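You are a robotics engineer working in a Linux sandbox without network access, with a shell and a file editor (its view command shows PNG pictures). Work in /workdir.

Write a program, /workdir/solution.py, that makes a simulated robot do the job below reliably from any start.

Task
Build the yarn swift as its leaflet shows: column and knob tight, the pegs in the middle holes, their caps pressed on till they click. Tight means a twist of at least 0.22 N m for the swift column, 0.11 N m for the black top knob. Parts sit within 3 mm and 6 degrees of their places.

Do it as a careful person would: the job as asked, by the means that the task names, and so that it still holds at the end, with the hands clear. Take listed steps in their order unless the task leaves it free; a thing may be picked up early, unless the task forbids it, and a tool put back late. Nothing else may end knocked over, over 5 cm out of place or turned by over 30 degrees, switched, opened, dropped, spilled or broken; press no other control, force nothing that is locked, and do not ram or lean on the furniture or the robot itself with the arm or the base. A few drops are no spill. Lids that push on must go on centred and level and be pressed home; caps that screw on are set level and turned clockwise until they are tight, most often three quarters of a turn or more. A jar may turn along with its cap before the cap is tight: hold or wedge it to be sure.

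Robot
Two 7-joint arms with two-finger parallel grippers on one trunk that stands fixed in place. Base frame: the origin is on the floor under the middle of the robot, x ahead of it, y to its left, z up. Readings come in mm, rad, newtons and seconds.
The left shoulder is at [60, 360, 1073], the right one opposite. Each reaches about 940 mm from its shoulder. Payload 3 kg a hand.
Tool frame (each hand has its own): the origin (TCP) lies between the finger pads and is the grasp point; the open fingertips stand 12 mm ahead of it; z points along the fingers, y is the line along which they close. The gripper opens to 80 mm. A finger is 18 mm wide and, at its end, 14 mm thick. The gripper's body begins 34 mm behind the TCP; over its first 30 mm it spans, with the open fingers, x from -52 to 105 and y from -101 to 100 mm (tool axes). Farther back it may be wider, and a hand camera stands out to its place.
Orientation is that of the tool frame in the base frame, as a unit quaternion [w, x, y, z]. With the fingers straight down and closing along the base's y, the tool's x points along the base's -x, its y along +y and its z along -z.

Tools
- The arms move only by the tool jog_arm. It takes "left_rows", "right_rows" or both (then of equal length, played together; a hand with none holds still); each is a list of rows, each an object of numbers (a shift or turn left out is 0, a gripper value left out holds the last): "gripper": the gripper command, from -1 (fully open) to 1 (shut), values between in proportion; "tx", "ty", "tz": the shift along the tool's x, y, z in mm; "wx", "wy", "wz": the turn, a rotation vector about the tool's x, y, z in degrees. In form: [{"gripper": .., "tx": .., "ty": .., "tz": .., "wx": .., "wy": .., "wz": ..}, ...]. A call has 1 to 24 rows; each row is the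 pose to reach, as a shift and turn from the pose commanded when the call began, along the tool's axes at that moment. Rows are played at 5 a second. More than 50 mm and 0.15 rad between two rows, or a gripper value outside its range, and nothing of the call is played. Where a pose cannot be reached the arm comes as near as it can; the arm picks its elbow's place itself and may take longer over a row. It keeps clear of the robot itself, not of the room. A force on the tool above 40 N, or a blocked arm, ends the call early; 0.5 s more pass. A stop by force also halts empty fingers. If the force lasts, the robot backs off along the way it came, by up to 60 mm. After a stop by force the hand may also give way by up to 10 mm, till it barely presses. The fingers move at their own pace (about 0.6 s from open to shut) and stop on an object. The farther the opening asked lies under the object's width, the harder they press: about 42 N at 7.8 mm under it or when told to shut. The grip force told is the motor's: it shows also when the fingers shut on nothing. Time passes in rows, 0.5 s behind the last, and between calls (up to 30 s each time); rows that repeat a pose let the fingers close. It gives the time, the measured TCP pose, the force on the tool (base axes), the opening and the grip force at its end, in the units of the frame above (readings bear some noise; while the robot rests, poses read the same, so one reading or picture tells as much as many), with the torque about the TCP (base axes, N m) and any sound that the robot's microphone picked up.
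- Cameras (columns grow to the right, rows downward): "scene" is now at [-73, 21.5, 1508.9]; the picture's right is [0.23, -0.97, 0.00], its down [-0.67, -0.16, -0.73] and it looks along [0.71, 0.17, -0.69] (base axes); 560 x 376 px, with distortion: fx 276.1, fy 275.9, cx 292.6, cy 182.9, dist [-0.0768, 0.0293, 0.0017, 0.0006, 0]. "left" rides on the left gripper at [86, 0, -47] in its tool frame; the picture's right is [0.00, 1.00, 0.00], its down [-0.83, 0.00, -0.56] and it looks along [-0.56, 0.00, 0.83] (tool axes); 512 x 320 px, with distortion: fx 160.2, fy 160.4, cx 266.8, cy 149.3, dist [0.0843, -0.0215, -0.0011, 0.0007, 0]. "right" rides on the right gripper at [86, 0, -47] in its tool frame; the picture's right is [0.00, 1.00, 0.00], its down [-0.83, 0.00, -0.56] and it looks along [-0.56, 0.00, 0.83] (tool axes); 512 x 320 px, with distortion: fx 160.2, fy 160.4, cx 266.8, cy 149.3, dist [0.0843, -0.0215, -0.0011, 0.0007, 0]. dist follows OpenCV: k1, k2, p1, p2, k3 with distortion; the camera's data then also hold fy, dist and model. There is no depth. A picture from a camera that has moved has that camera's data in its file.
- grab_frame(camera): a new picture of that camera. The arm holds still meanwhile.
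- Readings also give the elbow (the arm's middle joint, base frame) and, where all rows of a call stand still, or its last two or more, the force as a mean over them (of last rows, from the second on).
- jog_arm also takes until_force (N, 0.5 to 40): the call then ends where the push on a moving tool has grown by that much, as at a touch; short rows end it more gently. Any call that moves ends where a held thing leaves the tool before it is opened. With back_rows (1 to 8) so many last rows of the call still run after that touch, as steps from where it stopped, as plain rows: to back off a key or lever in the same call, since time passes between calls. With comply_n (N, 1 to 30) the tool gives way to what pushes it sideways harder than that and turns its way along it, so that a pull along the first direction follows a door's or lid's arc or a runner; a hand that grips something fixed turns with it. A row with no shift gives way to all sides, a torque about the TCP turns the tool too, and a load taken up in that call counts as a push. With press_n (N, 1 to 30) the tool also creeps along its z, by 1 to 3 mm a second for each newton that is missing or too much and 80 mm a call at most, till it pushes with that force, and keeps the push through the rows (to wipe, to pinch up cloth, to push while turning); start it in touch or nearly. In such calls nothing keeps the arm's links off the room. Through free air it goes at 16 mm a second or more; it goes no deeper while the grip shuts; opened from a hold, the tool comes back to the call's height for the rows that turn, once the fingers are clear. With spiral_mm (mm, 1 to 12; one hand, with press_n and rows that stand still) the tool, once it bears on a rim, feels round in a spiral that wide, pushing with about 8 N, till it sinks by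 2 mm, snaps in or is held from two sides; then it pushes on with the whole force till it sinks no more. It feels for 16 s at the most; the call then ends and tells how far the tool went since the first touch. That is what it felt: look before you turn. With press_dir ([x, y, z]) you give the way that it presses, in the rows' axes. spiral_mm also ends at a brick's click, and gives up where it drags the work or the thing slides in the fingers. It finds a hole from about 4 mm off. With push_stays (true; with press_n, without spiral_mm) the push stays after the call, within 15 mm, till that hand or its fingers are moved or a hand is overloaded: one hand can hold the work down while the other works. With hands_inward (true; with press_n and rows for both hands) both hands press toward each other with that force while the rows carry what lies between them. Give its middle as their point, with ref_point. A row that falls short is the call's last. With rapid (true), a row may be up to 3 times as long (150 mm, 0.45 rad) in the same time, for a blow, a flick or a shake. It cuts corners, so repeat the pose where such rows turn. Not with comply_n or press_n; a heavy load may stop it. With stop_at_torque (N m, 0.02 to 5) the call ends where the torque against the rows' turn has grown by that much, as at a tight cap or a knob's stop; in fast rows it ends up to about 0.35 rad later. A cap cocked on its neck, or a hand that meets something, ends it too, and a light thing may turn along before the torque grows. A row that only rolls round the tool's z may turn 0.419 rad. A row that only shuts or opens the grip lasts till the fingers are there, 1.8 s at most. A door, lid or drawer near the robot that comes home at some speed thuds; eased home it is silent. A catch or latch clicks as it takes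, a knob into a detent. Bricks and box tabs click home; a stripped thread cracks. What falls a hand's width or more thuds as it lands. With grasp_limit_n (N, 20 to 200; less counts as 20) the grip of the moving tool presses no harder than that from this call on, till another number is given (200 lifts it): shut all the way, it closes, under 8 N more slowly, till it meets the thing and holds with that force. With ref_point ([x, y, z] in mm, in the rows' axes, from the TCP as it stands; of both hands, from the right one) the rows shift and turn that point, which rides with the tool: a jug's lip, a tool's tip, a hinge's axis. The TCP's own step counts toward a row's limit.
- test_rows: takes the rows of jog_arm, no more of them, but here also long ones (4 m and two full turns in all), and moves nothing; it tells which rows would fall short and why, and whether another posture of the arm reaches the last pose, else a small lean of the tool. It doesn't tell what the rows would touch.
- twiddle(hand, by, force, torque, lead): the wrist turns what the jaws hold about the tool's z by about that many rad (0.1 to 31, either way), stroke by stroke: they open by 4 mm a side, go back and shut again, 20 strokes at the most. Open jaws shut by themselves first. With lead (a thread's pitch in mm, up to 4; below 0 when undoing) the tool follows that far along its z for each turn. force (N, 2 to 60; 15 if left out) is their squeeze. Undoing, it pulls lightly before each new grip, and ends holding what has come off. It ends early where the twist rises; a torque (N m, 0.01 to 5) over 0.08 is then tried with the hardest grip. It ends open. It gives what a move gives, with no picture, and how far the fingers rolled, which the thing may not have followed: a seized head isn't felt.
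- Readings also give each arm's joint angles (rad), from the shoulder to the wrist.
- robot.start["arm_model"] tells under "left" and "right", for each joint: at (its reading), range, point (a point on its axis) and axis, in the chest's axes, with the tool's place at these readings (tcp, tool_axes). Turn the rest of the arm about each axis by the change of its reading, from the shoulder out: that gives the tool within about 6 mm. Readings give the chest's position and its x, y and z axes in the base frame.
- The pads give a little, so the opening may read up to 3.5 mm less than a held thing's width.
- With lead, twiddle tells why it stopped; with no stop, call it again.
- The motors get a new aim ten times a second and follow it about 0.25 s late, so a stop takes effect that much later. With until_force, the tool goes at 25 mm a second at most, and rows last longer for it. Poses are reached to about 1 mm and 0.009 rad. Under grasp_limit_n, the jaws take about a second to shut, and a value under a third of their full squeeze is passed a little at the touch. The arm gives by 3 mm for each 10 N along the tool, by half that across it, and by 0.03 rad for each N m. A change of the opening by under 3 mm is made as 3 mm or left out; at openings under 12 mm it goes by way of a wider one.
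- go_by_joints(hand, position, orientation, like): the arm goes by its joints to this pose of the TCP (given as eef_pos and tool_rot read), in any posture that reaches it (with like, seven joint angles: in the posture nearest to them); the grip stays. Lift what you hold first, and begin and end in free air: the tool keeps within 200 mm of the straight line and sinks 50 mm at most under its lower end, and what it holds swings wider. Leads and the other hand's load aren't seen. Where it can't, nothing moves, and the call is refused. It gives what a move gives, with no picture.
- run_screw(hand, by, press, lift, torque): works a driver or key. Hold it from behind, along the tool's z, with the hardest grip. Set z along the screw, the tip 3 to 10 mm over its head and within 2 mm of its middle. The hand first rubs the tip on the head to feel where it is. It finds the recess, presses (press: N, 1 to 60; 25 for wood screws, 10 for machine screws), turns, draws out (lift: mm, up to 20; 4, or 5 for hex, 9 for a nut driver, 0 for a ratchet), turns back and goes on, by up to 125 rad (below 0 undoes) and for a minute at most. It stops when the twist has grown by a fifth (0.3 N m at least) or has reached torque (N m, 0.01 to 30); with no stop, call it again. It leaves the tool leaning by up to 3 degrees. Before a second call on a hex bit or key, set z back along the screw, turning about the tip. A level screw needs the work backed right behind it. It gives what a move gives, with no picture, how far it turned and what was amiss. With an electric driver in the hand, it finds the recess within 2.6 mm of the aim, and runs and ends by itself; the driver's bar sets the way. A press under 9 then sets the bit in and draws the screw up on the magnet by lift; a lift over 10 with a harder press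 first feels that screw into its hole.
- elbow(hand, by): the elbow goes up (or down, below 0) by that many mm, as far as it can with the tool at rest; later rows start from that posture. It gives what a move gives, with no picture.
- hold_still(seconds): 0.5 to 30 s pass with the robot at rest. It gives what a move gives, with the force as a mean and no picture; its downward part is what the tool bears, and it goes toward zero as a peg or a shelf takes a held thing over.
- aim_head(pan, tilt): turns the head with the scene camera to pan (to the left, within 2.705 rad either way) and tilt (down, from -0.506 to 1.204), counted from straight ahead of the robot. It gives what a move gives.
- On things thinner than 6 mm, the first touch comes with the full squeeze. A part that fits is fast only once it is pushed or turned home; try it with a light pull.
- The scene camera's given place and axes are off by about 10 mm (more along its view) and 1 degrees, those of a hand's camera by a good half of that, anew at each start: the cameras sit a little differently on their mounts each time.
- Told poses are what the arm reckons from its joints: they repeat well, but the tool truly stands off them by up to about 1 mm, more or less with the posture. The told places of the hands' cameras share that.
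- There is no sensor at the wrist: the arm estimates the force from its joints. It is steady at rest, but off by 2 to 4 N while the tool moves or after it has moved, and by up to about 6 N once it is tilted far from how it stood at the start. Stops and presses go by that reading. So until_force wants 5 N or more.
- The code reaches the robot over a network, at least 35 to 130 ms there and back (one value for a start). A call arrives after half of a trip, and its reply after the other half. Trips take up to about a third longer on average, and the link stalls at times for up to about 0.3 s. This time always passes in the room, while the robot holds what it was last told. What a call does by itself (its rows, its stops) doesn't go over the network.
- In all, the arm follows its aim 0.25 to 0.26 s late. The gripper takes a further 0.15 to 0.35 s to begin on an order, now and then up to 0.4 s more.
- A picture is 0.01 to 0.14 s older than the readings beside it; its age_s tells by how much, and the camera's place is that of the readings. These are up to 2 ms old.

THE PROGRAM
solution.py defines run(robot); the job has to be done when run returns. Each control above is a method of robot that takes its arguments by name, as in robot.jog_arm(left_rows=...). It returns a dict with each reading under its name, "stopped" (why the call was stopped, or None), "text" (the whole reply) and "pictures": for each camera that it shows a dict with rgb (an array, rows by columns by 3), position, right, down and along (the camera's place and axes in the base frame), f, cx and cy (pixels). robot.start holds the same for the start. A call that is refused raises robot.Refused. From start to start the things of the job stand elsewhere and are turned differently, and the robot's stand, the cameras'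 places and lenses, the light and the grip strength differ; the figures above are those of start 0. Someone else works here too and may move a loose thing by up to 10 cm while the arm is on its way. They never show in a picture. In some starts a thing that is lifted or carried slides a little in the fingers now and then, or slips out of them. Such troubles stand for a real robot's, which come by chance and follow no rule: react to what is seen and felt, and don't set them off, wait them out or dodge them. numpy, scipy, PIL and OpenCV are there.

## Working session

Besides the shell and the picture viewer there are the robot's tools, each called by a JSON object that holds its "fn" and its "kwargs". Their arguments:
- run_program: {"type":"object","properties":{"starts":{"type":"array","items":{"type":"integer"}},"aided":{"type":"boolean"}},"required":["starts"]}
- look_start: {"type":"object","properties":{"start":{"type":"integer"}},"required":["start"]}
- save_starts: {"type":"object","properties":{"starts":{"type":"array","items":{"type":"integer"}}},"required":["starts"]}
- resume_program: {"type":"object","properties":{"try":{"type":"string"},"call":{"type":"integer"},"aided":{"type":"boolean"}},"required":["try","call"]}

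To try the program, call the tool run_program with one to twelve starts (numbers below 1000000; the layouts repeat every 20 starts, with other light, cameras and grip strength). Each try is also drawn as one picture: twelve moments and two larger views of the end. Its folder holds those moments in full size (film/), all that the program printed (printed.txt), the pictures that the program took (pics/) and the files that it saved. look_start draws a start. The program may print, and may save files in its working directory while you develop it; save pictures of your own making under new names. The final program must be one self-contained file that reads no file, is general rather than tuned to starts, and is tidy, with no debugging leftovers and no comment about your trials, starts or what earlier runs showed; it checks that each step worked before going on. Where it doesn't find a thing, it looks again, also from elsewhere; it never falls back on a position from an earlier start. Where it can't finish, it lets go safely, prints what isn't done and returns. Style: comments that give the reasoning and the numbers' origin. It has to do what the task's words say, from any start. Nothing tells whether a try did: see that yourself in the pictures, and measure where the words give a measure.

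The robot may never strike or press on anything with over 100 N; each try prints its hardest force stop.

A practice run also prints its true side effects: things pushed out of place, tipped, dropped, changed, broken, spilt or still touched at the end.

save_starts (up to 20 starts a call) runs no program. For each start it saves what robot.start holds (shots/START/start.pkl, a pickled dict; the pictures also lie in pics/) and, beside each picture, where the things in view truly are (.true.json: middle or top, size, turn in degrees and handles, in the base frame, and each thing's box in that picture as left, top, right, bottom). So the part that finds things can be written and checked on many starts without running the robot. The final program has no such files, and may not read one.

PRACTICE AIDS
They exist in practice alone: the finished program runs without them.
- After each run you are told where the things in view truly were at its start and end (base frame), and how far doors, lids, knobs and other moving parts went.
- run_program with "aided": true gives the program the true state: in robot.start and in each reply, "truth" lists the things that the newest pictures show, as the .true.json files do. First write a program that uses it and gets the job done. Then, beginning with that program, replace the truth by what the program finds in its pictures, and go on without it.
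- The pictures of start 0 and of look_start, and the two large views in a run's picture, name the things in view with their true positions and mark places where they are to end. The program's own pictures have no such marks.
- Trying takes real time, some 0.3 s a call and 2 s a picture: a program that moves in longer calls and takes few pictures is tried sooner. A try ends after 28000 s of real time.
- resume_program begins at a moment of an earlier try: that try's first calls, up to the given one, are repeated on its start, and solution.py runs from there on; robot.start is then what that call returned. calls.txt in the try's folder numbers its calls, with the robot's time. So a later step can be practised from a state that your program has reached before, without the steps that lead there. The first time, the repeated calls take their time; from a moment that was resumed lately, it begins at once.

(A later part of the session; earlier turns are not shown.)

```bash
cd /workdir/src; wc -l *.py; cat a_head.py b_parts.py c_view.py
```

```text
   108 a_head.py
   182 b_parts.py
   134 c_view.py
   190 d_fit.py
    58 e_table.py
   197 f_find.py
   241 g_arm.py
   180 h_room.py
   408 i_plan.py
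   109 j_swift.py
   169 k_survey.py
   243 l_skills.py
   232 m_build.py
   194 n_run.py
  2645 total
"""Builds the yarn swift in the order of its leaflet.

Lengths are in mm and angles in rad.  A pose is a 4x4 matrix in the robot's base frame.
"""
import copy
import functools
import itertools
import math
from dataclasses import dataclass, field, replace

import cv2
import numpy as np
from numpy.linalg import inv
from scipy.spatial.distance import cdist
from scipy.spatial.transform import Rotation

HANDS = ("left", "right")
UP = np.array([0.0, 0.0, 1.0])
DEG = math.pi / 180

# The bench, measured in rectified pictures.  Its frame has the origin at the front right
# corner of the top, x toward the wall and y to the left.
TABLE_Z = 745.0
TABLE_DEPTH, TABLE_WIDTH = 500.0, 670.0
LEAFLET_X, LEAFLET_Y = 371.0, (139.0, 561.0)    # the foot of the leaflet, which leans back


class Trouble(Exception):
    """A step did not work out; the message says what was seen or felt."""


# ---------------------------------------------------------------------------- geometry

def dot(a, b):
    return np.einsum("...i,...i->...", a, b)[..., None]


def cross(a, b):
    """As np.cross, but far quicker on small arrays."""
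    return a[..., [1, 2, 0]] * b[..., [2, 0, 1]] - a[..., [2, 0, 1]] * b[..., [1, 2, 0]]


def unit(v):
    return v / (np.sqrt(dot(v, v)) + 1e-12)


def heading(angle):
    return np.array([math.cos(angle), math.sin(angle), 0.0])


def wrap(angle, period=2 * math.pi):
    return (angle + period / 2) % period - period / 2


def rot(vector):
    """Rotation matrix of a rotation vector."""
    return cv2.Rodrigues(np.asarray(vector, float))[0]


def rotvec(matrix):
    return Rotation.from_matrix(matrix[:3, :3]).as_rotvec()


def pose(position=(0, 0, 0), rotation=None):
    m = np.eye(4)
    m[:3, 3] = position
    if rotation is not None:
        m[:3, :3] = rotation
    return m


def flat(x, y, yaw=0.0, z=TABLE_Z):
    """Pose of something that stands upright."""
    return pose((x, y, z), rot(UP * yaw))


def apply(m, points):
    return np.asarray(points, float) @ m[:3, :3].T + m[:3, 3]


def box_points(xs, ys, zs):
    return np.array(list(itertools.product(xs, ys, zs)), float)


def shifted(m, shift):
    return pose(shift) @ m


def raised(m, height):
    return shifted(m, UP * height)


def swung(m, centre, angle):
    """A pose after a turn about the vertical through a point."""
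    return pose(centre, rot(UP * angle)) @ pose(-centre) @ m


def yaw_of(m):
    return math.atan2(-m[0, 1], m[1, 1])


def tilt_of(m):
    return math.acos(np.clip(m[2, 2], -1, 1))


def apart(a, b):
    """Level distance between two poses."""
    return float(np.linalg.norm(a[:2, 3] - b[:2, 3]))


# ---------------------------------------------------------------------------- the parts

class Shape:
    """Samples of a part's edges, to be matched with pictures, and the solids that it is made
    of.  The origin lies under its middle; a bar runs along x."""

    def __init__(self):
        self.rows, self.solids = [], []

    def edges(self, points, tangents, first, second, marked=False, coloured=True):
        """Samples between two faces with these normals.  They show where one face is turned
        away; `marked` ones, such as the rim of a dark hole, show anyway."""
        # Corners are rounded off, and at the bottom they also fade into the part's shadow.
        bevel = -0.35 if marked else np.where(points[..., 2:] == 0, 0.8, 0.2)
        points = points - bevel * unit(first + second)
        columns = np.broadcast_arrays(points, tangents, first, second, [marked, coloured, 0.0])
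        self.rows.append(np.stack(columns, -2).reshape(-1, 5, 3))
        table = np.concatenate(self.rows)
        self.points, self.tangents, self.first, self.second = table[:, :4].transpose(1, 0, 2)
        self.marked, self.coloured = table[:, 4, :2].T > 0

    def lathe(self, profile, x=0.0, coloured=True):
        """Adds an upright round piece from its (radius, height) profile, bottom first."""
        turn = np.arange(32) * math.pi / 16
        out, before, after = (np.array([heading(a + d) for a in turn])
                              for d in (0, -math.pi / 32, math.pi / 32))
        around, centre = np.cross(UP, out), np.array([x, 0.0, 0.0])
        profile = np.array([(0, profile[0][1]), *profile, (0, profile[-1][1])], float)
        ways = unit(np.diff(profile, axis=0))
        for k in range(1, len(ways)):
            (r, z), (end_r, end_z), (a, b), (c, d) = *profile[k:k + 2], *ways[k - 1:k + 1]
            if a * d - b * c > 0:
                self.edges(centre + r * out + z * UP, around, b * out - a * UP, d * out - c * UP,
                           coloured=coloured)
            if end_z > z:
                for along in spaced(end_z - z, 2.5):
                    self.edges(centre + (r + along * c / d) * out + (z + along) * UP,
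                               c * out + d * UP, d * before - c * UP, d * after - c * UP,
                               coloured=coloured)
                r = (r + end_r) / 2
                self.solids.append((centre + (-r, -r, z), centre + (r, r, end_z), True))
        return self

    def bar(self, length, width, height, notch=0.0):
        """Adds a bar with a half-deep notch that wide, on top or (below 0) underneath."""
        end, side, gap = length / 2, width / 2, abs(notch) / 2
        outline = [(-end, 0), (end, 0), (end, height), (-end, height)]
        if notch:
            level = height if notch > 0 else 0
            cut = [(gap, level), (gap, height / 2), (-gap, height / 2), (-gap, level)]
            outline = (outline[:3] + cut + outline[3:] if notch > 0
                       else outline[:1] + cut[::-1] + outline[1:])
            floor = height / 2 * (notch < 0)
            self.solids.append(((-gap, -side, floor), (gap, side, floor + height / 2), False))
        self.solids += [((-end, -side, 0), (-gap, side, height), False),
                        ((gap, -side, 0), (end, side, height), False)]
        corners, y = np.insert(np.array(outline, float), 1, 0, axis=1), np.array([0, 1.0, 0])
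        steps = np.roll(corners, -1, 0) - corners
        normals = np.cross(unit(steps), -y)
        for k, corner in enumerate(corners):
            if np.dot(steps[k], normals[k - 1]) < 0:
                self.edges(corner + np.outer(spaced(width, 4) - side, y), y, normals[k - 1],
                           normals[k])
            line = corner + np.outer(spaced(np.linalg.norm(steps[k]), 6), unit(steps[k]))
            for sign in (1, -1):
                self.edges(line + sign * side * y, unit(steps[k]), sign * y, normals[k])
        return self

    def holes(self, radius, height, *places):
        out = np.array([heading(a) for a in np.arange(12) * math.pi / 6])
        for x in places:
            self.edges((x, 0, height) + radius * out, np.cross(UP, out), UP if height else -UP,
                       -out, marked=True)
        return self

    def rim(self, *corners):
        """Adds the edges of a level top, clockwise from corner to corner."""
        corners = np.insert(np.array(corners, float), 2, 0, axis=1)
        for corner, step in zip(corners, np.diff(corners, axis=0)):
            line = corner + np.outer(spaced(np.linalg.norm(step), 8), unit(step))
            self.edges(line, unit(step), UP, np.cross(UP, unit(step)), marked=True)
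        return self


def spaced(length, step):
    count = max(1, round(length / step))
    return (np.arange(count) + 0.5) * length / count


@dataclass(eq=False)
class Kind:
    name: str
    shape: Shape
    colour: str
    size: tuple          # length, width, height
    grip_height: float   # of the TCP over the part's bottom
    grip_width: float

    @property
    def is_bar(self):
        return self.size[0] > 100

    @property
    def band(self):
        """From which height to which the fingers close on a round part."""
        return next((low[2], high[2]) for low, high, _ in self.shape.solids
                    if abs(high[0] - low[0] - self.grip_width) < 0.5)


# Sizes were measured in calibrated close pictures.  The fingertips stand 12 ahead of the TCP,
# so a grip height of 12.7 takes a flat part with the tips just off the table.  The bars that
# lap over another one are held high, since the tips come down on that other bar.
HOLE_PLACES = [side * x for x in (85, 115, 145) for side in (1, -1)]
PEG_CIRCLE, RACK_PITCH = 115.0, 42.0
RACK_HOLES = RACK_PITCH * np.array([-1.5, -0.5, 0.5, 1.5])
STUDDED_FOOT = Kind("studded foot", Shape().bar(240, 36, 22, 37).lathe([(4, 11), (4, 34)],
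                                                                       coloured=False),
                    "orange", (240, 36, 22), 15, 36)
CROSS_FOOT = Kind("cross foot", Shape().bar(240, 36, 22, -37).holes(4.5, 22, 0),
                  "orange", (240, 36, 22), 25, 36)
COLUMN = Kind("column", Shape().lathe([(17, 0), (17, 12), (13, 22), (13, 28), (17, 37), (17, 40)])
              .lathe([(5, 40), (5, 71), (3, 71), (3, 80)], coloured=False),
              "brown", (34, 34, 80), 58, 10)
RING = Kind("white ring", Shape().lathe([(16, 0), (16, 6)]).holes(5.4, 6, 0),
            "white", (32, 32, 6), 12.7, 32)
PALE_ARM = Kind("pale arm", Shape().bar(320, 26, 20, 26.8).holes(4.4, 20, *HOLE_PLACES)
                .holes(5.4, 10, 0), "pale", (320, 26, 20), 12.7, 26)
DARK_ARM = Kind("dark arm", Shape().bar(320, 26, 20, -26.8).holes(4.4, 20, *HOLE_PLACES)
                .holes(5.4, 20, 0), "brown", (320, 26, 20), 22, 26)
WASHER = Kind("brass washer", Shape().lathe([(12, 0), (12, 4)]).holes(5.4, 4, 0),
              "brass", (24, 24, 4), 12.5, 24)
KNOB = Kind("black knob", Shape().lathe([(11.4, 0), (11.4, 10), (15.8, 14), (15.8, 22), (11, 25)]),
            "black", (32, 32, 25), 22, 32)
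PEG = Kind("peg", Shape().lathe([(4, 0), (4, 12), (7, 12), (7, 71.7), (4, 71.7), (4, 80)]),
           "pale", (14, 14, 80), 57, 14)
CAP = Kind("green cap", Shape().lathe([(11, 0), (12, 3), (12, 12), (9.5, 16), (6.5, 18)])
           .holes(4.1, 0, 0), "green", (24, 24, 18), 13, 24)
RACK = Kind("peg rack", Shape().bar(168, 30, 18), "orange", (168, 30, 18), 0, 0)
LEAFLET = Kind("leaflet", Shape().bar(4, 422, 308), None, (4, 422, 308), 0, 0)
BENCH = Kind("bench", Shape().rim((450, 0), (0, 0), (0, TABLE_WIDTH), (450, TABLE_WIDTH)),
             None, (TABLE_DEPTH, TABLE_WIDTH, 0), 0, 0)


@dataclass(eq=False)
class Thing:
    kind: Kind
    pose: np.ndarray
    present: bool = True    # False for a seat that is still empty

    @property
    def place(self):
        return self.pose[:3, 3]

    @property
    def middle(self):
        return apply(self.pose, (0, 0, self.kind.size[2] / 2))

    @property
    def top(self):
        return apply(self.pose, self.kind.shape.points)[:, 2].max()

    @property
    def racked(self):
        return self.kind is PEG and 3 < self.place[2] - TABLE_Z < 9 and tilt_of(self.pose) < 0.3

    @property
    def fallen(self):
        """Whether a loose part lies otherwise than upright on the bench or in the rack."""
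        return not self.racked and (tilt_of(self.pose) > 2 * DEG or self.place[2] > TABLE_Z + 2)


@functools.cache
def ground(kind, margin, height=0.0, step=10.0):
    """Points all over a part's underside, widened by a margin and raised to a height."""
    length, width, _ = kind.size
    x, y = (np.linspace(-s / 2, s / 2, math.ceil(s / step) + 1) for s in (length, width))
    points = box_points(x, y, [0])
    if not kind.is_bar:
        points *= (width / 2 / np.maximum(np.linalg.norm(points, axis=1), width / 2))[:, None]
    return points * (1 + 2 * margin / np.array([length, width, 1])) + height * UP


# ---------------------------------------------------------------------------- pictures

# Nominal seat of a hand's camera in the tool frame (columns: right, down, along).
_S, _C = math.sin(34.2 * DEG), math.cos(34.2 * DEG)
NOMINAL_MOUNT = pose((85.9, 0, -47.5), np.array([[0, 1, 0], [-_C, 0, -_S], [-_S, 0, _C]]).T)

# Colours against the bench's grey top, as measured on the parts under many lights: the hue (the
# direction of log(G/B), log(R/G) in degrees) with how far a pixel strays from it, and then
# ranges of saturation and log brightness, which differ between lit and shaded faces.
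COLOURS = {"white": (35, 0.03, ((-0.04, 0.06), (0.32, 1.0))),
           "black": (35, 0.04, ((-0.1, 0.08), (-3.0, -0.9))),
           "pale": (34, 0.025, ((0.17, 0.45), (0.15, 1.0)), ((0.36, 0.6), (-1.3, 0.2))),
           "orange": (45, 0.04, ((0.55, 0.85), (-1.3, 0.2))),
           "brown": (57, 0.035, ((0.33, 0.62), (-2.2, -0.3))),
           "brass": (20, 0.06, ((0.6, 1.2), (-1.0, 0.4)), ((0.45, 0.8), (0.0, 0.6))),
           "green": (-34, 0.07, ((0.42, 0.8), (-1.5, 0.3)))}


def segments_hit_box(start, ends, low, high, is_round=False):
    """Which segments from one start to many ends pass through an axis-aligned box, or through
    the upright cylinder inside it."""
    step = ends - start + 1e-9
    a, b = (low - start) / step, (high - start) / step
    near, far = np.minimum(a, b).T, np.maximum(a, b).T
    enter = np.maximum(np.maximum(near[0], near[1]), np.maximum(near[2], 0))
    leave = np.minimum(np.minimum(far[0], far[1]), np.minimum(far[2], 1))
    hit = enter < leave
    if is_round:
        start, step = (start - np.add(low, high) / 2)[:2], step[..., :2]
        nearest = np.clip(-(step @ start) / (step ** 2).sum(-1), enter, leave)
        hit &= np.linalg.norm(start + nearest[..., None] * step, axis=-1) < (high[0] - low[0]) / 2
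    return hit


class View:
    """One picture and where it was taken from.  A hand's camera is placed by the tool's pose
    and the hand's calibrated mount, so a better mount corrects older pictures too."""

    def __init__(self, picture, hand=None):
        self.rgb = picture["rgb"].astype(np.float32)
        self.lens = (picture["f"], picture.get("fy", picture["f"]), picture["cx"], picture["cy"])
        self.dist = tuple(picture.get("dist", (0, 0, 0, 0, 0)))
        self.hand, self.tones, self.colours, self.load = hand, None, {}, []
        if hand is None:
            axes = np.array([picture[k] for k in ("right", "down", "along")]).T
            self.camera, self.own = pose(picture["position"], axes), np.zeros(self.rgb.shape[:2])
        else:
            self.tool, self.opening = hand.pose.copy(), hand.opening
            if hand.load:
                self.load = [Thing(hand.load.kind, self.tool @ hand.load.pose)]
            self.remount()

    def remount(self):
        """Places the camera and masks the gripper's own fingers and palm."""
        self.camera, self.own = self.tool @ self.hand.mount, np.zeros(self.rgb.shape[:2], np.uint8)
        half = self.opening / 2
        pieces = [((-22, 22), (y, y + 25), (-70, -33)) for y in range(0, 100, 25)]
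        pieces += [((-10, 10), (half - 0.5, half + 16), (-8, 13)),
                   ((-11, 11), (half + 1, half + 24), (-22, -6)),
                   ((-12, 12), (half, half + 28), (-40, -20))]
        for piece, side in itertools.product(pieces, (1, -1)):
            corners = np.array(list(itertools.product(*piece))) * (1, side, 1)
            uv = self.project(apply(self.tool, corners))[0].round().astype(np.int32)
            cv2.fillConvexPoly(self.own, cv2.convexHull(uv), 1)

    def project(self, points):
        """Pixels of points in the room, and which of them the picture shows."""
        (fx, fy, cx, cy), (k1, k2, p1, p2, k3) = self.lens, self.dist
        q = (points - self.camera[:3, 3]) @ self.camera[:3, :3]
        depth = np.maximum(q[..., 2], 5.0)
        x, y = q[..., 0] / depth, q[..., 1] / depth
        # The lens model folds back beyond about 60 degrees off the axis.
        r2 = np.minimum(x * x + y * y, 2.9)
        bend = 1 + r2 * (k1 + r2 * (k2 + r2 * k3))
        u = (x * bend + 2 * p1 * x * y + p2 * (r2 + 2 * x * x)) * fx + cx
        v = (y * bend + p1 * (r2 + 2 * y * y) + 2 * p2 * x * y) * fy + cy
        rows, columns = self.own.shape
        shown = (q[..., 2] > 10) & (r2 < 2.9) & (u > 2) & (u < columns - 3)
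        shown &= (v > 2) & (v < rows - 3)
        shown &= self.own[(v * shown).astype(int), (u * shown).astype(int)] == 0
        return np.stack([u, v], -1), shown

    def sample(self, uv, image=None):
        uv = np.clip(uv, -9, 2000).astype(np.float32)
        return cv2.remap(self.rgb if image is None else image, uv[..., 0], uv[..., 1],
                         cv2.INTER_LINEAR, borderMode=cv2.BORDER_REPLICATE)

    def balance(self, bench):
        """Takes the bench's grey top as the reference for exposure and colour cast.  The light
        changes across the bench, so the reference starts as the less reddish half of what shows
        within the top's outline and then follows what is like it from place to place."""
        light = np.log(self.rgb + 8)
        tones = np.stack([light[..., 0] - light[..., 1], light[..., 1] - light[..., 2],
                          light.mean(-1)], -1)
        points = plane_grid(bench.frame, (10, 490), (10, 660), 18).reshape(-1, 3)
        uv, shown = self.project(points)
        shown &= ~hidden_by(bench.leaflet, self.camera[:3, 3], points, 8.0)
        nodes = np.mgrid[8:tones.shape[1]:16, 8:tones.shape[0]:16].T
        uv = uv[shown] if shown.sum() > 15 else nodes.reshape(-1, 2)
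        top = self.sample(uv[None], tones)[0]
        grey = np.median(top[top[:, 0] <= np.percentile(top[:, 0], 45)], 0)
        for places in (uv, uv, uv, nodes.reshape(-1, 2)):
            trust = np.exp(-0.5 * (((top - grey) / (0.04, 0.05, 0.3)) ** 2).sum(-1)) + 1e-5
            weight = trust / (1 + cdist(places, uv, "sqeuclidean") / 30 ** 2) ** 3
            grey = weight @ top / weight.sum(1, keepdims=True)
        grey = grey.reshape(*nodes.shape[:2], 3).astype(np.float32)
        self.tones, self.colours = tones - cv2.resize(grey, tones.shape[1::-1]), {}
        return self

    def likeness(self, colour):
        """How well each pixel fits a colour, from 0 to 1."""
        if colour not in self.colours:
            hue, stray, *faces = COLOURS[colour]
            red, green, light = cv2.split(self.tones)
            c, s = math.cos(hue * DEG), math.sin(hue * DEG)
            saturation, aside = c * green + s * red, c * red - s * green
            off = np.min([np.hypot((saturation - saturation.clip(*strong)) / 0.04,
                                   (light - light.clip(*bright)) / 0.08)
                          for strong, bright in faces], 0)
            self.colours[colour] = np.clip((4 - np.hypot(off, aside / stray)) / 3, 0, 1)
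        return self.colours[colour]

    def rectify(self, points, image=None):
        """The picture resampled at a grid of points, and where that is valid."""
        uv, shown = self.project(points)
        return self.sample(uv, image), shown


def plane_grid(frame, x_range, y_range, step, height=0.0):
    """Points on a level plane of a frame; rows follow its x and columns its y."""
    x, y = np.meshgrid(np.arange(*x_range, step), np.arange(*y_range, step), indexing="ij")
    return apply(frame, np.stack([x, y, np.full_like(x, height, float)], -1))
```

```bash
cd /workdir/src; cat d_fit.py e_table.py
```

```text
# ---------------------------------------------------------------------------- fitting shapes

def hidden_by(thing, eye, points, grow):
    """Which points a thing, grown by so much, hides from the eye."""
    into = inv(thing.pose)
    eye, points = apply(into, eye), apply(into, points)
    hidden = np.zeros(len(points), bool)
    length, width, height = thing.kind.size
    near = segments_hit_box(eye, points, (-length / 2 - grow, -width / 2 - grow, -grow),
                            (length / 2 + grow, width / 2 + grow, height + 12 + grow))
    if near.any():
        for low, high, is_round in thing.kind.shape.solids:
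            hidden[near] |= segments_hit_box(eye, points[near], np.subtract(low, grow),
                                             np.add(high, grow), is_round)
    return hidden


def may_hide(scene, eye, thing):
    """The other things that come near enough to the line of sight to hide some of a thing."""
    others = [t for t in scene if t is not thing]
    centres = np.array([t.middle for t in [thing, *others]]) - eye
    radii = np.array([math.hypot(*t.kind.size) / 2 for t in [thing, *others]])
    along = np.clip(centres @ centres[0] / (centres[0] @ centres[0]), 0, 1)
    near = np.linalg.norm(centres - along[:, None] * centres[0], axis=1) < radii + radii[0]
    return itertools.compress(others, near[1:])


class Outline:
    """The edge samples of a thing that should show in a view: where they are in the room and
    in the picture, and which way is out of the thing there."""

    def __init__(self, view, thing, scene):
        shape, eye, turn = thing.kind.shape, view.camera[:3, 3], thing.pose[:3, :3].T
        sight = unit(apply(inv(thing.pose), eye) - shape.points)
        first, second = dot(sight, shape.first)[:, 0], dot(sight, shape.second)[:, 0]
        index = np.flatnonzero(np.where(shape.marked, first > 0.25, first * second < 0))
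        points = apply(thing.pose, shape.points[index])
        out = unit(shape.first + shape.second)[index] @ turn
        uv, keep = view.project(points)
        if keep.any():
            keep &= ~hidden_by(thing, eye, points + 1.3 * out, 0.0)
            for other in may_hide(scene + view.load, eye, thing):
                keep &= ~hidden_by(other, eye, points + 2.2 * out, 0.7)
        index, out = index[keep], out[keep]
        self.view, self.colour = view, thing.kind.colour
        self.points, self.uv = points[keep], uv[keep]
        self.coloured, self.marked = shape.coloured[index], shape.marked[index]
        # How the picture's point moves with the point in the room, in pixels per mm.
        nearby = view.project(self.points[:, None] + np.eye(3) / 4)[0]
        self.slope = 4 * (nearby - self.uv[:, None]).transpose(0, 2, 1)
        out[self.marked] = shape.second[index][self.marked] @ turn
        along, out = (np.einsum("nij,nj->ni", self.slope, v)
                      for v in (shape.tangents[index] @ turn, out))
        across = unit(along)[:, ::-1] * (1, -1)
        self.normal = across * np.sign(dot(across, out))

    def profiles(self, steps, image=None):
        """The picture along a short line out through each sample."""
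        line = self.uv[:, None] + steps[:, None] * self.normal[:, None]
        along = (self.normal[:, ::-1] * (1, -1))[:, None]
        return sum(self.view.sample(line + k * along, image) for k in (-1, 0, 1)) / 3

    def measure(self, reach):
        """How far out of the drawn outline the picture's edge lies, and a weight for that.
        From afar the edge is where the part's colour ends; near by, it is the steepest change."""
        if reach > 3 and self.colour:
            steps = np.arange(-reach - 3, reach + 3.01, 0.5)
            total = np.cumsum(self.profiles(steps, self.view.likeness(self.colour)), 1)
            change = (2 * total[:, 5:-5] - total[:, :-10] - total[:, 10:]).clip(0) / 5
            steps, faint = steps[5:-5] + 0.25, 0.3
            change *= (self.coloured & ~self.marked)[:, None]
        else:
            steps = np.arange(-reach - 1, reach + 1.01, 0.25)
            profile = self.profiles(steps)
            change = np.linalg.norm(profile[:, 6:] - profile[:, :-6], axis=2)
            steps, faint = steps[3:-3], 6 + 0.12 * profile.mean((1, 2))
        middle = change[:, 1:-1]
        peak = (middle >= change[:, :-2]) & (middle > change[:, 2:])
        best = (middle * peak * np.exp(-0.5 * (steps[1:-1] / (0.8 * reach)) ** 2)).argmax(1)
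        rows = np.arange(len(best))
        a, b, c = (change[rows, best + k] for k in range(3))
        between = np.clip((a - c) / (a - 2 * b + c - 1e-6), -2, 2) * (steps[1] - steps[0]) / 2
        return steps[best + 1] + between, peak[rows, best] * b ** 2 / (b ** 2 + faint ** 2)


class Evidence:
    """How well the pictures bear a thing out, from 0 to 1: by edges where it ends and by its
    colour just inside them.  `seen` is how many pixels of its outline they should show."""

    def __init__(self, views, thing, scene):
        edges = colour = self.seen = 0.0
        for view in views:
            outline = Outline(view, thing, scene)
            if len(outline.uv):
                # Near views count more: they show more pixels of it.
                share = view.lens[0] / np.linalg.norm(outline.points - view.camera[:3, 3], axis=1)
                offset, weight = outline.measure(2)
                inside = outline.profiles(np.array([-1.8]), view.likeness(outline.colour))[:, 0]
                edges += share @ (weight * np.exp(-0.5 * (offset / 0.8) ** 2))
                colour += share @ np.where(outline.coloured, inside, 0.7)
                self.seen += share.sum()
        self.edges, self.colour = edges / (self.seen + 4), colour / (self.seen + 4)
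        self.score = self.edges * self.colour

    def denies(self, least=0.27):
        """Glare and shade can spoil the colour, so this goes by the edges alone.  They come to
        0.4 or more where a thing is, and mostly to under 0.25 where it is not."""
        return self.seen > 20 and self.edges < least


def tint(views, thing, scene):
    """How much of a thing's colour shows just inside its outline; a coarser test."""
    inside = [outline.profiles(np.array([-3.0]), outline.view.likeness(outline.colour))[:, 0]
              for outline in (Outline(view, thing, scene) for view in views) if len(outline.uv)]
    return np.concatenate([[0], *inside]).mean()


def best_fit(views, groups, scene, play, schedules, starts=({},)):
    """Tries several series of reaches, from several starting poses, and keeps the fit that the
    pictures bear out best.  The first try is the likeliest and wins a near tie."""
    known = {thing: thing.pose for thing in itertools.chain(*groups)}
    best, best_merit = None, -1.0
    for start, reaches in itertools.product(starts, schedules):
        put(known | start)
        adjust(views, groups, scene, play, reaches=reaches)
        found = [Evidence(views, thing, scene) for thing in known if thing.present]
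        merit = sum(e.score + 0.5 * e.edges for e in found)
        if merit > best_merit:
            best, best_merit = {thing: thing.pose for thing in known}, merit + 0.04 * (best is None)
    put(best)


def put(poses):
    for thing, m in poses.items():
        thing.pose = m


def moved(m, step, frame):
    """A pose after a shift and turn given in some frame."""
    return frame @ pose(step[:3], rot(step[3:])) @ inv(frame) @ m


def levers(outline, frame):
    """Outward motion of the outline's pixels for each shift and turn in a frame."""
    push = np.einsum("ni,nij->nj", outline.normal, outline.slope) @ frame[:3, :3]
    return np.hstack([push, np.cross(apply(inv(frame), outline.points), push)])


def adjust(views, groups, scene, play, hand=None, reaches=(3, 2, 2, 1.5)):
    """Moves rigid groups of things till their outlines lie on the pictures' edges.  `play` is
    how far each may be off, as three shifts and three turns in its first thing's frame; groups
    may lie within each other.  With a hand, its camera's mount is fitted as well."""
    mount_play = np.array([6, 6, 6, DEG, DEG, DEG]) * (hand is not None)
    # The last unknown is how much blur fattens every outline, in pixels.
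    scale = np.concatenate([*np.broadcast_to(play, (len(groups), 6)), mount_play, [0.15]])
    things = [thing for thing in dict.fromkeys(itertools.chain(*groups)) if thing.present]
    total = np.zeros(len(scale))
    for reach in reaches:
        rows, offsets, weights = [np.zeros((0, len(scale)))], [[]], [[]]
        for view, thing in itertools.product(views, things):
            outline = Outline(view, thing, scene)
            if len(outline.uv):
                row = np.ones((len(outline.uv), len(scale)))
                for k, group in enumerate(groups):
                    frame = group[0].pose
                    row[:, 6 * k:6 * k + 6] = levers(outline, frame) if thing in group else 0
                row[:, -7:-1] = -levers(outline, view.camera) * (view.hand is hand)
                offset, weight = outline.measure(reach)
                rows.append(row * scale)
                offsets.append(offset)
                weights.append(weight)
        rows, offsets, weights = map(np.concatenate, (rows, offsets, weights))
        total[-1], step = 0, np.zeros(len(scale))
        for spread in (reach, reach / 2, reach / 4, reach / 4):
            # Edges scatter by about 0.2 px, but neighbours err alike: 0.5 px allows for that.
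            weight = weights / (1 + ((offsets - rows @ step) / spread) ** 2) ** 2 / 0.5 ** 2
            normal = (rows.T * weight) @ rows + np.eye(len(scale))
            step = np.linalg.solve(normal, rows.T @ (weight * offsets) - total)
        total += step
        step *= scale
        for k, group in enumerate(groups):
            frame = group[0].pose
            for thing in group:
                thing.pose = moved(thing.pose, step[6 * k:6 * k + 6], frame)
        if hand is not None:
            hand.mount = moved(hand.mount, step[-7:-1], hand.mount)
            for view in views:
                view.remount()


# ---------------------------------------------------------------------------- finding the bench

def likeliest_bench(views):
    """A score and the bench's pose.  The pictures are flattened onto the top's plane, where its
    front and side edges and the leaflet's foot form a known figure round a plain grey field
    with some reddish wood in it.  The bench scores over 3, other things less."""
    step, half = 5.0, 900.0
    centre = np.array([700.0, 100.0])
    grid = plane_grid(flat(*centre), (-half, half), (-half, half), step)
    size = grid.shape[0]
    fields, cover = np.zeros((size, size, 6), np.float32), np.zeros((size, size), np.float32)
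    for view in views:
        image, valid = view.rectify(grid, cv2.GaussianBlur(np.log(view.rgb + 12), (0, 0), 0.7))
        valid = cv2.erode(valid.astype(np.uint8), np.ones((3, 3))).astype(np.float32)
        gx, gy = (cv2.Sobel(image, cv2.CV_32F, *d).mean(-1) / 8 for d in ((0, 1), (1, 0)))
        # Faint and strong edges count nearly alike: the light varies a great deal.
        power = gx * gx + gy * gy + 0.025 ** 2
        grey = np.exp(-(np.ptp(image, axis=-1) / 0.35) ** 2) * 0.025 ** 2 / power
        red = image[..., 0] - image[..., 1]
        wood = np.clip((red - np.median(red[valid > 0]) - 0.15) / 0.1, 0, 1)
        layers = [(gx * gx - gy * gy) / power, 2 * gx * gy / power,
                  gx / np.sqrt(power + 0.06 ** 2), gy / np.sqrt(power + 0.06 ** 2), grey, wood]
        fields += np.stack(layers, -1) * valid[..., None]
        cover += valid
    fields /= np.maximum(cover, 1.5)[..., None]

    def mean_over(image, x_range, y_range):
        """For each place of the bench's corner, the mean over a box of the bench's frame."""
        (x0, x1), (y0, y1) = ([int(round(v / step)) for v in r] for r in (x_range, y_range))
        mean = cv2.blur(image, (y1 - y0 + 1, x1 - x0 + 1), anchor=(0, 0),
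                        borderType=cv2.BORDER_CONSTANT)
        return np.roll(mean, (-x0, -y0), (0, 1))

    found = []
    for yaw in np.arange(-70, 70.1, 1.5) * DEG:
        c, s = math.cos(yaw), math.sin(yaw)
        middle = size / 2
        warp = np.array([[c, s, middle * (1 - c - s)], [-s, c, middle * (1 - c + s)]])
        f = [cv2.warpAffine(fields[..., k], warp, (size, size), flags=cv2.WARP_INVERSE_MAP
                            | cv2.INTER_LINEAR) for k in range(6)]
        across = f[0] * math.cos(2 * yaw) + f[1] * math.sin(2 * yaw)
        front, side = (cv2.blur(m, (3, 3)) for m in (across, -across))
        foot = cv2.blur(f[2] * c + f[3] * s, (3, 3))
        score = (mean_over(front, (0, 0), (0, TABLE_WIDTH))
                 + 2 * mean_over(foot, (LEAFLET_X, LEAFLET_X), LEAFLET_Y)
                 + mean_over(side, (0, 450), (0, 0))
                 + mean_over(side, (0, 450), (TABLE_WIDTH, TABLE_WIDTH))
                 + mean_over(f[4], (10, LEAFLET_X - 10), (10, TABLE_WIDTH - 10)))
        # The feet and the rack cover about a tenth of the top's right and middle.
        for y_range in ((60, 250), (250, 480)):
            score += 7 * np.minimum(mean_over(f[5], (60, 300), y_range), 0.07)
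        score = score[:-int(TABLE_DEPTH / step), :-int(TABLE_WIDTH / step)]
        i, j = np.unravel_index(score.argmax(), score.shape)
        corner = centre + rot(UP * yaw)[:2, :2] @ (np.array([i, j]) * step - half)
        found.append((float(score[i, j]), flat(*corner, yaw)))
    return max(found, key=lambda item: item[0])
```

```bash
cd /workdir/src; cat l_skills.py
```

```text
# ---------------------------------------------------------------------------- handling parts

HIGH = 135.0       # an empty hand looks round from here, over any part that stands on the bench
HOVER = 14.0       # over a part's first contact; this clears the spindle's thread, 9 long
BLOCKED = 1.3      # the arm gives 0.3 mm per N, so this lag behind the aim means about 4 N
TOUCH = 12.0       # N, well over the 6 N by which the arm's force reading can be off
# Heights over its seat where a part first meets the swift and where the fingers have it in.
# The arms rock 8 mm down under a peg or cap, so those show a miss only when taken deeper.
ENTRIES = {STUDDED_FOOT: (0, 0), CROSS_FOOT: (23, 9.5), COLUMN: (12, 5), RING: (31, 0.5),
           PALE_ARM: (25, 0.5), DARK_ARM: (20, 11), WASHER: (5, 0.5), KNOB: (9, 6),
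           PEG: (12, -1), CAP: (8, -4)}
CIRCLES = [[radius * heading(k * math.pi / 4) for k in range(10)] for radius in (1, 1.7, 2.5)]


class Changed(Trouble):
    """Things don't lie as was planned for, but it is known how they do."""


def holding(hand, part_pose, near):
    """The tool's pose that puts its load at a pose, as near to another as symmetry allows."""
    tool = part_pose @ inv(hand.load.pose)
    turn = yaw_and_lean(near)[0] - yaw_and_lean(tool)[0]
    if hand.load.kind.is_bar:
        turn = round(turn / math.pi) * math.pi
    return swung(tool, part_pose[:3, 3], turn)


class Handler(Survey):
    """Takes parts, moves them about the bench and sets them into their seats."""

    def __init__(self, robot):
        super().__init__(robot)
        self.swift = None
        self.forgotten = []    # things that are to be searched for, where they were last

    def loose(self):
        return [t for t in self.things if t.kind is not RACK and t not in self.swift.parts]

    def forget(self, thing):
        self.things.remove(thing)
        self.forgotten.append(Thing(thing.kind, thing.pose))
        thing.present = thing not in self.swift.parts

    def lost(self, thing):
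        self.forget(thing)
        return Trouble(f"the {thing.kind.name} doesn't show where it should be")

    def fit_loose(self, views, thing, schedules):
        if thing.racked:
            pegs = [other for other in self.loose() if other.racked]
            rack = [other for other in self.things if other.kind is RACK]
            best_fit(views, [rack + pegs] + [[peg] for peg in pegs], self.scene(),
                     [LYING_FLAT] + [PLAY[PEG]] * len(pegs), schedules)
        else:
            nudge(views, thing, self.scene(), LYING_FLAT, schedules)
        return Evidence(views, thing, self.scene())

    def refit(self, views, thing):
        """Corrects a loose thing's pose, or raises Trouble if it isn't there."""
        evidence = self.fit_loose(views, thing, (FROM_NEAR, FROM_AFAR, (16, 12, *FROM_AFAR)))
        if evidence.score < 0.15 and evidence.edges < 0.5:
            raise self.lost(thing)

    def refit_swift(self, views, *checked):
        """Corrects the swift's poses, and checks that it and these parts of it are there."""
        self.swift.fit(views, self.scene())
        found = {part: Evidence(views, part, self.scene()) for part in self.swift.built()}
        for part in checked:
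            if found[part].denies():
                raise self.lost(part)
        if sum(evidence.seen * (evidence.edges - 0.3) for evidence in found.values()) < 0:
            raise Trouble("the swift doesn't show where it should be")

    def look_round(self, hand, target):
        """A picture, and a check that the other loose parts in it still lie where they did."""
        views = [self.look(hand)]
        for thing in self.loose():
            trial = Thing(thing.kind, thing.pose)
            scene = [other for other in self.scene() if other is not thing]
            nudge(views, trial, scene, LYING_FLAT / 2, [(3, 2)])
            if thing is not target and Evidence(views, trial, scene).denies():
                raise self.lost(thing)
        return views

    def grasp(self, move):
        """Takes hold of the part of a move, looking twice on the way down."""
        hand, thing, kind, planned = move.hand, move.thing, move.thing.kind, move.start
        grip = inv(level_frame(thing, kind.grip_height)) @ planned
        hover = max(25, thing.top + 22 - planned[2, 3])
        self.go(hand, raised(planned, max(TABLE_Z + HIGH - planned[2, 3], hover + 20)),
                self.unseen_room(), move.opening)
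        self.refit(self.look_round(hand, thing), thing)
        for last in (False, True):
            move.start = level_frame(thing, kind.grip_height) @ grip
            if apart(move.start, planned) > 3:
                raise Changed(f"the {kind.name} lies a little elsewhere")
            if not last:
                hand.move(raised(move.start, hover), step=25)
                self.refit([self.look(hand)], thing)
        if not hand.glide(move.start, 5, until_force=TOUCH):
            raise Trouble(f"the fingers met something at the {kind.name}")
        hand.grip()
        if not hand.holds(kind):
            raise Trouble(f"the fingers closed to {hand.opening:.0f} mm on the {kind.name}")

    def take(self, move):
        hand, thing = move.hand, move.thing
        self.grasp(move)
        # The pads centre the part, and square it up unless it lies tilted by itself.
        held = thing.pose if thing.fallen else level_frame(thing, thing.kind.grip_height)
        in_hand = inv(move.start) @ held
        in_hand[:3, 3] = apply(inv(hand.pose), held[:3, 3]) * (1, 0, 1)
        hand.load = Thing(thing.kind, in_hand)
        self.things.remove(thing)
        self.look_at_load(hand, lifted=False)
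        # Slowly at first: a peg has to come straight out of the rack.
        hand.move(raised(hand.aim, 20), step=7)

    def look_at_load(self, hand, lifted=True):
        """A picture, from which the load's pose in the fingers is corrected.  One camera hardly
        tells a shift along the pads from a slide down them.  So the shift is first measured
        while the part's height is known, and later pictures are searched for a slide alone."""
        kind = hand.load.kind
        hand.check_load()
        view = self.look(hand)
        load, known = view.load[0], view.load[0].pose
        group = [Thing(kind, flat(*view.tool[:2, 3], yaw_of(view.tool), view.tool[2, 3]), False),
                 load]
        turns = np.array([0.2, 0.5, 0.5 * kind.is_bar]) * DEG
        if lifted:
            slides = np.arange(0, max(load.top + 12 - view.tool[2, 3], 1), 2)
            best_fit([view], [group], self.scene(), [0.15, 0.3, 1, *turns], [(3, 2, 1.5)],
                     [{load: raised(known, -slide)} for slide in slides])
            if abs(load.place[2] - known[2, 3]) < 1.5:
                load.pose = known
        adjust([view], [group], self.scene(), [1 if lifted else 3, 0.3, 0.15, *turns])
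        hand.load.pose = inv(view.tool) @ load.pose
        return view

    def put_down(self, hand, thing):
        """Notes that the hand's load has become that thing."""
        hand.load, thing.present = None, True
        self.things.append(thing)

    def withdraw(self, hand, thing):
        """Lifts the open hand off a thing and looks back at it."""
        hand.move(drawn_in(hand, raised(hand.aim, max(35, thing.top + 22 - hand.aim[2, 3])), 1.0),
                  step=15)
        return [self.look(hand)]

    def set_down(self, move, anyhow=False):
        hand, target = move.hand, move.target
        self.go(hand, raised(holding(hand, target.pose @ move.release, move.end), 24), self.room())
        self.look_at_load(hand)
        end = holding(hand, target.pose @ move.release, move.end)
        if target.racked:
            self.feel_in(hand, raised(end, 12), [2.5, 5], CIRCLES)
        hand.glide(raised(end, 0.3), 4, until_force=TOUCH)
        if hand.pose[2, 3] > end[2, 3] + 4 and not anyhow:
            raise Trouble(f"the {target.kind.name} met something on its way down")
        hand.grip(move.opening)
        self.put_down(hand, target)
        return self.withdraw(hand, target)

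    def carry(self, move):
        self.take(move)
        views = self.set_down(move)
        if move.thing.fallen:
            self.forget(move.target)    # it may have toppled or rolled
        else:
            self.refit(views, move.target)

    def drag(self, move):
        hand, thing = move.hand, move.thing
        self.grasp(move)
        way = move.way()
        tools = raised(way @ inv(way[0]) @ move.start, 0.7)
        arrived = hand.play([*tools, tools[-1]])
        now = raised(hand.pose @ inv(move.start) @ way[0], -0.7)
        thing.pose = flat(*now[:2, 3], yaw_of(now))
        hand.grip(move.opening)
        if not arrived:
            raise Trouble(f"the {thing.kind.name} met something as it was dragged")
        hand.retreat(70)
        self.refit([self.look(hand)], thing)

    def line_up(self, hand, seat, near):
        """Brings the load over its seat.  Returns the tool's pose at their first contact.  The
        load hides much of the seat, so that is seen from the side first; the last picture shows
        both, so that the camera's and the arm's own errors cancel."""
        def contact():
            entry = apply(seat.pose, (0, 0, ENTRIES[seat.kind][0]))
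            return holding(hand, flat(*entry[:2], yaw_of(seat.pose), entry[2]), near)

        room = self.room()
        sides = raised(contact(), HOVER + 20) @ np.array([pose((0, y, 0)) for y in (50, -50, 0)])
        clear = room.clear(hand, sides, hand.opening, 3.0, 5.0, hand.load_points())
        self.go(hand, sides[clear | [False, False, True]][0], room)
        views = [self.look_at_load(hand)]
        self.refit_swift(views)
        hand.move(raised(contact(), HOVER + 20), raised(contact(), HOVER), step=15)
        views.append(self.look_at_load(hand))
        self.refit_swift(views)
        if tilt_of(seat.pose) > 7 * DEG:
            raise Trouble(f"the seat of the {seat.kind.name} leans")
        return contact()

    def feel_in(self, hand, contact, depths, searches):
        """Lowers the load past its first contact.  Where it bears on a rim, it is led round
        under that light push till it drops in.  Returns whether it got down."""
        hand.move(raised(contact, 2), step=5)
        for depth in depths:
            goal = raised(contact, -depth)
            hand.glide(goal, 1.5)
            for search in searches:
                if hand.lag() > BLOCKED:
                    hand.play([shifted(goal, shift) for shift in search] + [goal] * 2)
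            if hand.lag() > BLOCKED:
                return False
        return True

    def insert(self, hand, seat, near):
        """Sets the load into its seat, as far as the fingers take it.  A hole takes it from
        2 mm off; after a miss the aim is varied in the direction that the camera judges worst."""
        kind, depth = seat.kind, ENTRIES[seat.kind][0] - ENTRIES[seat.kind][1]
        for aside in (0, 2, -2, 0, 3.5, -3.5):
            contact = self.line_up(hand, seat, near) @ pose((aside, 0, 0))
            if kind in (PEG, CAP):
                # Circles would only spin the arms, and a search would drag a peg's top along.
                out = unit((seat.place - self.swift.foot.place) * (1, 1, 0))
                depths, searches = [depth - 1], [np.outer((1, -1, 2, -2), out)] * (kind is PEG)
            else:
                depths, searches = [d for d in (2.5, 5, 7.5) if d < depth + 1], CIRCLES
            down = self.feel_in(hand, contact, depths, searches)
            if down:
                hand.glide(raised(contact, -depth), 4, until_force=TOUCH)
            hand.check_load()
            if down and hand.pose[2, 3] < contact[2, 3] - depth + 2.5:
                return
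            hand.move(raised(contact, HOVER), step=5)
        raise Trouble(f"the {kind.name} didn't go onto its seat")
```

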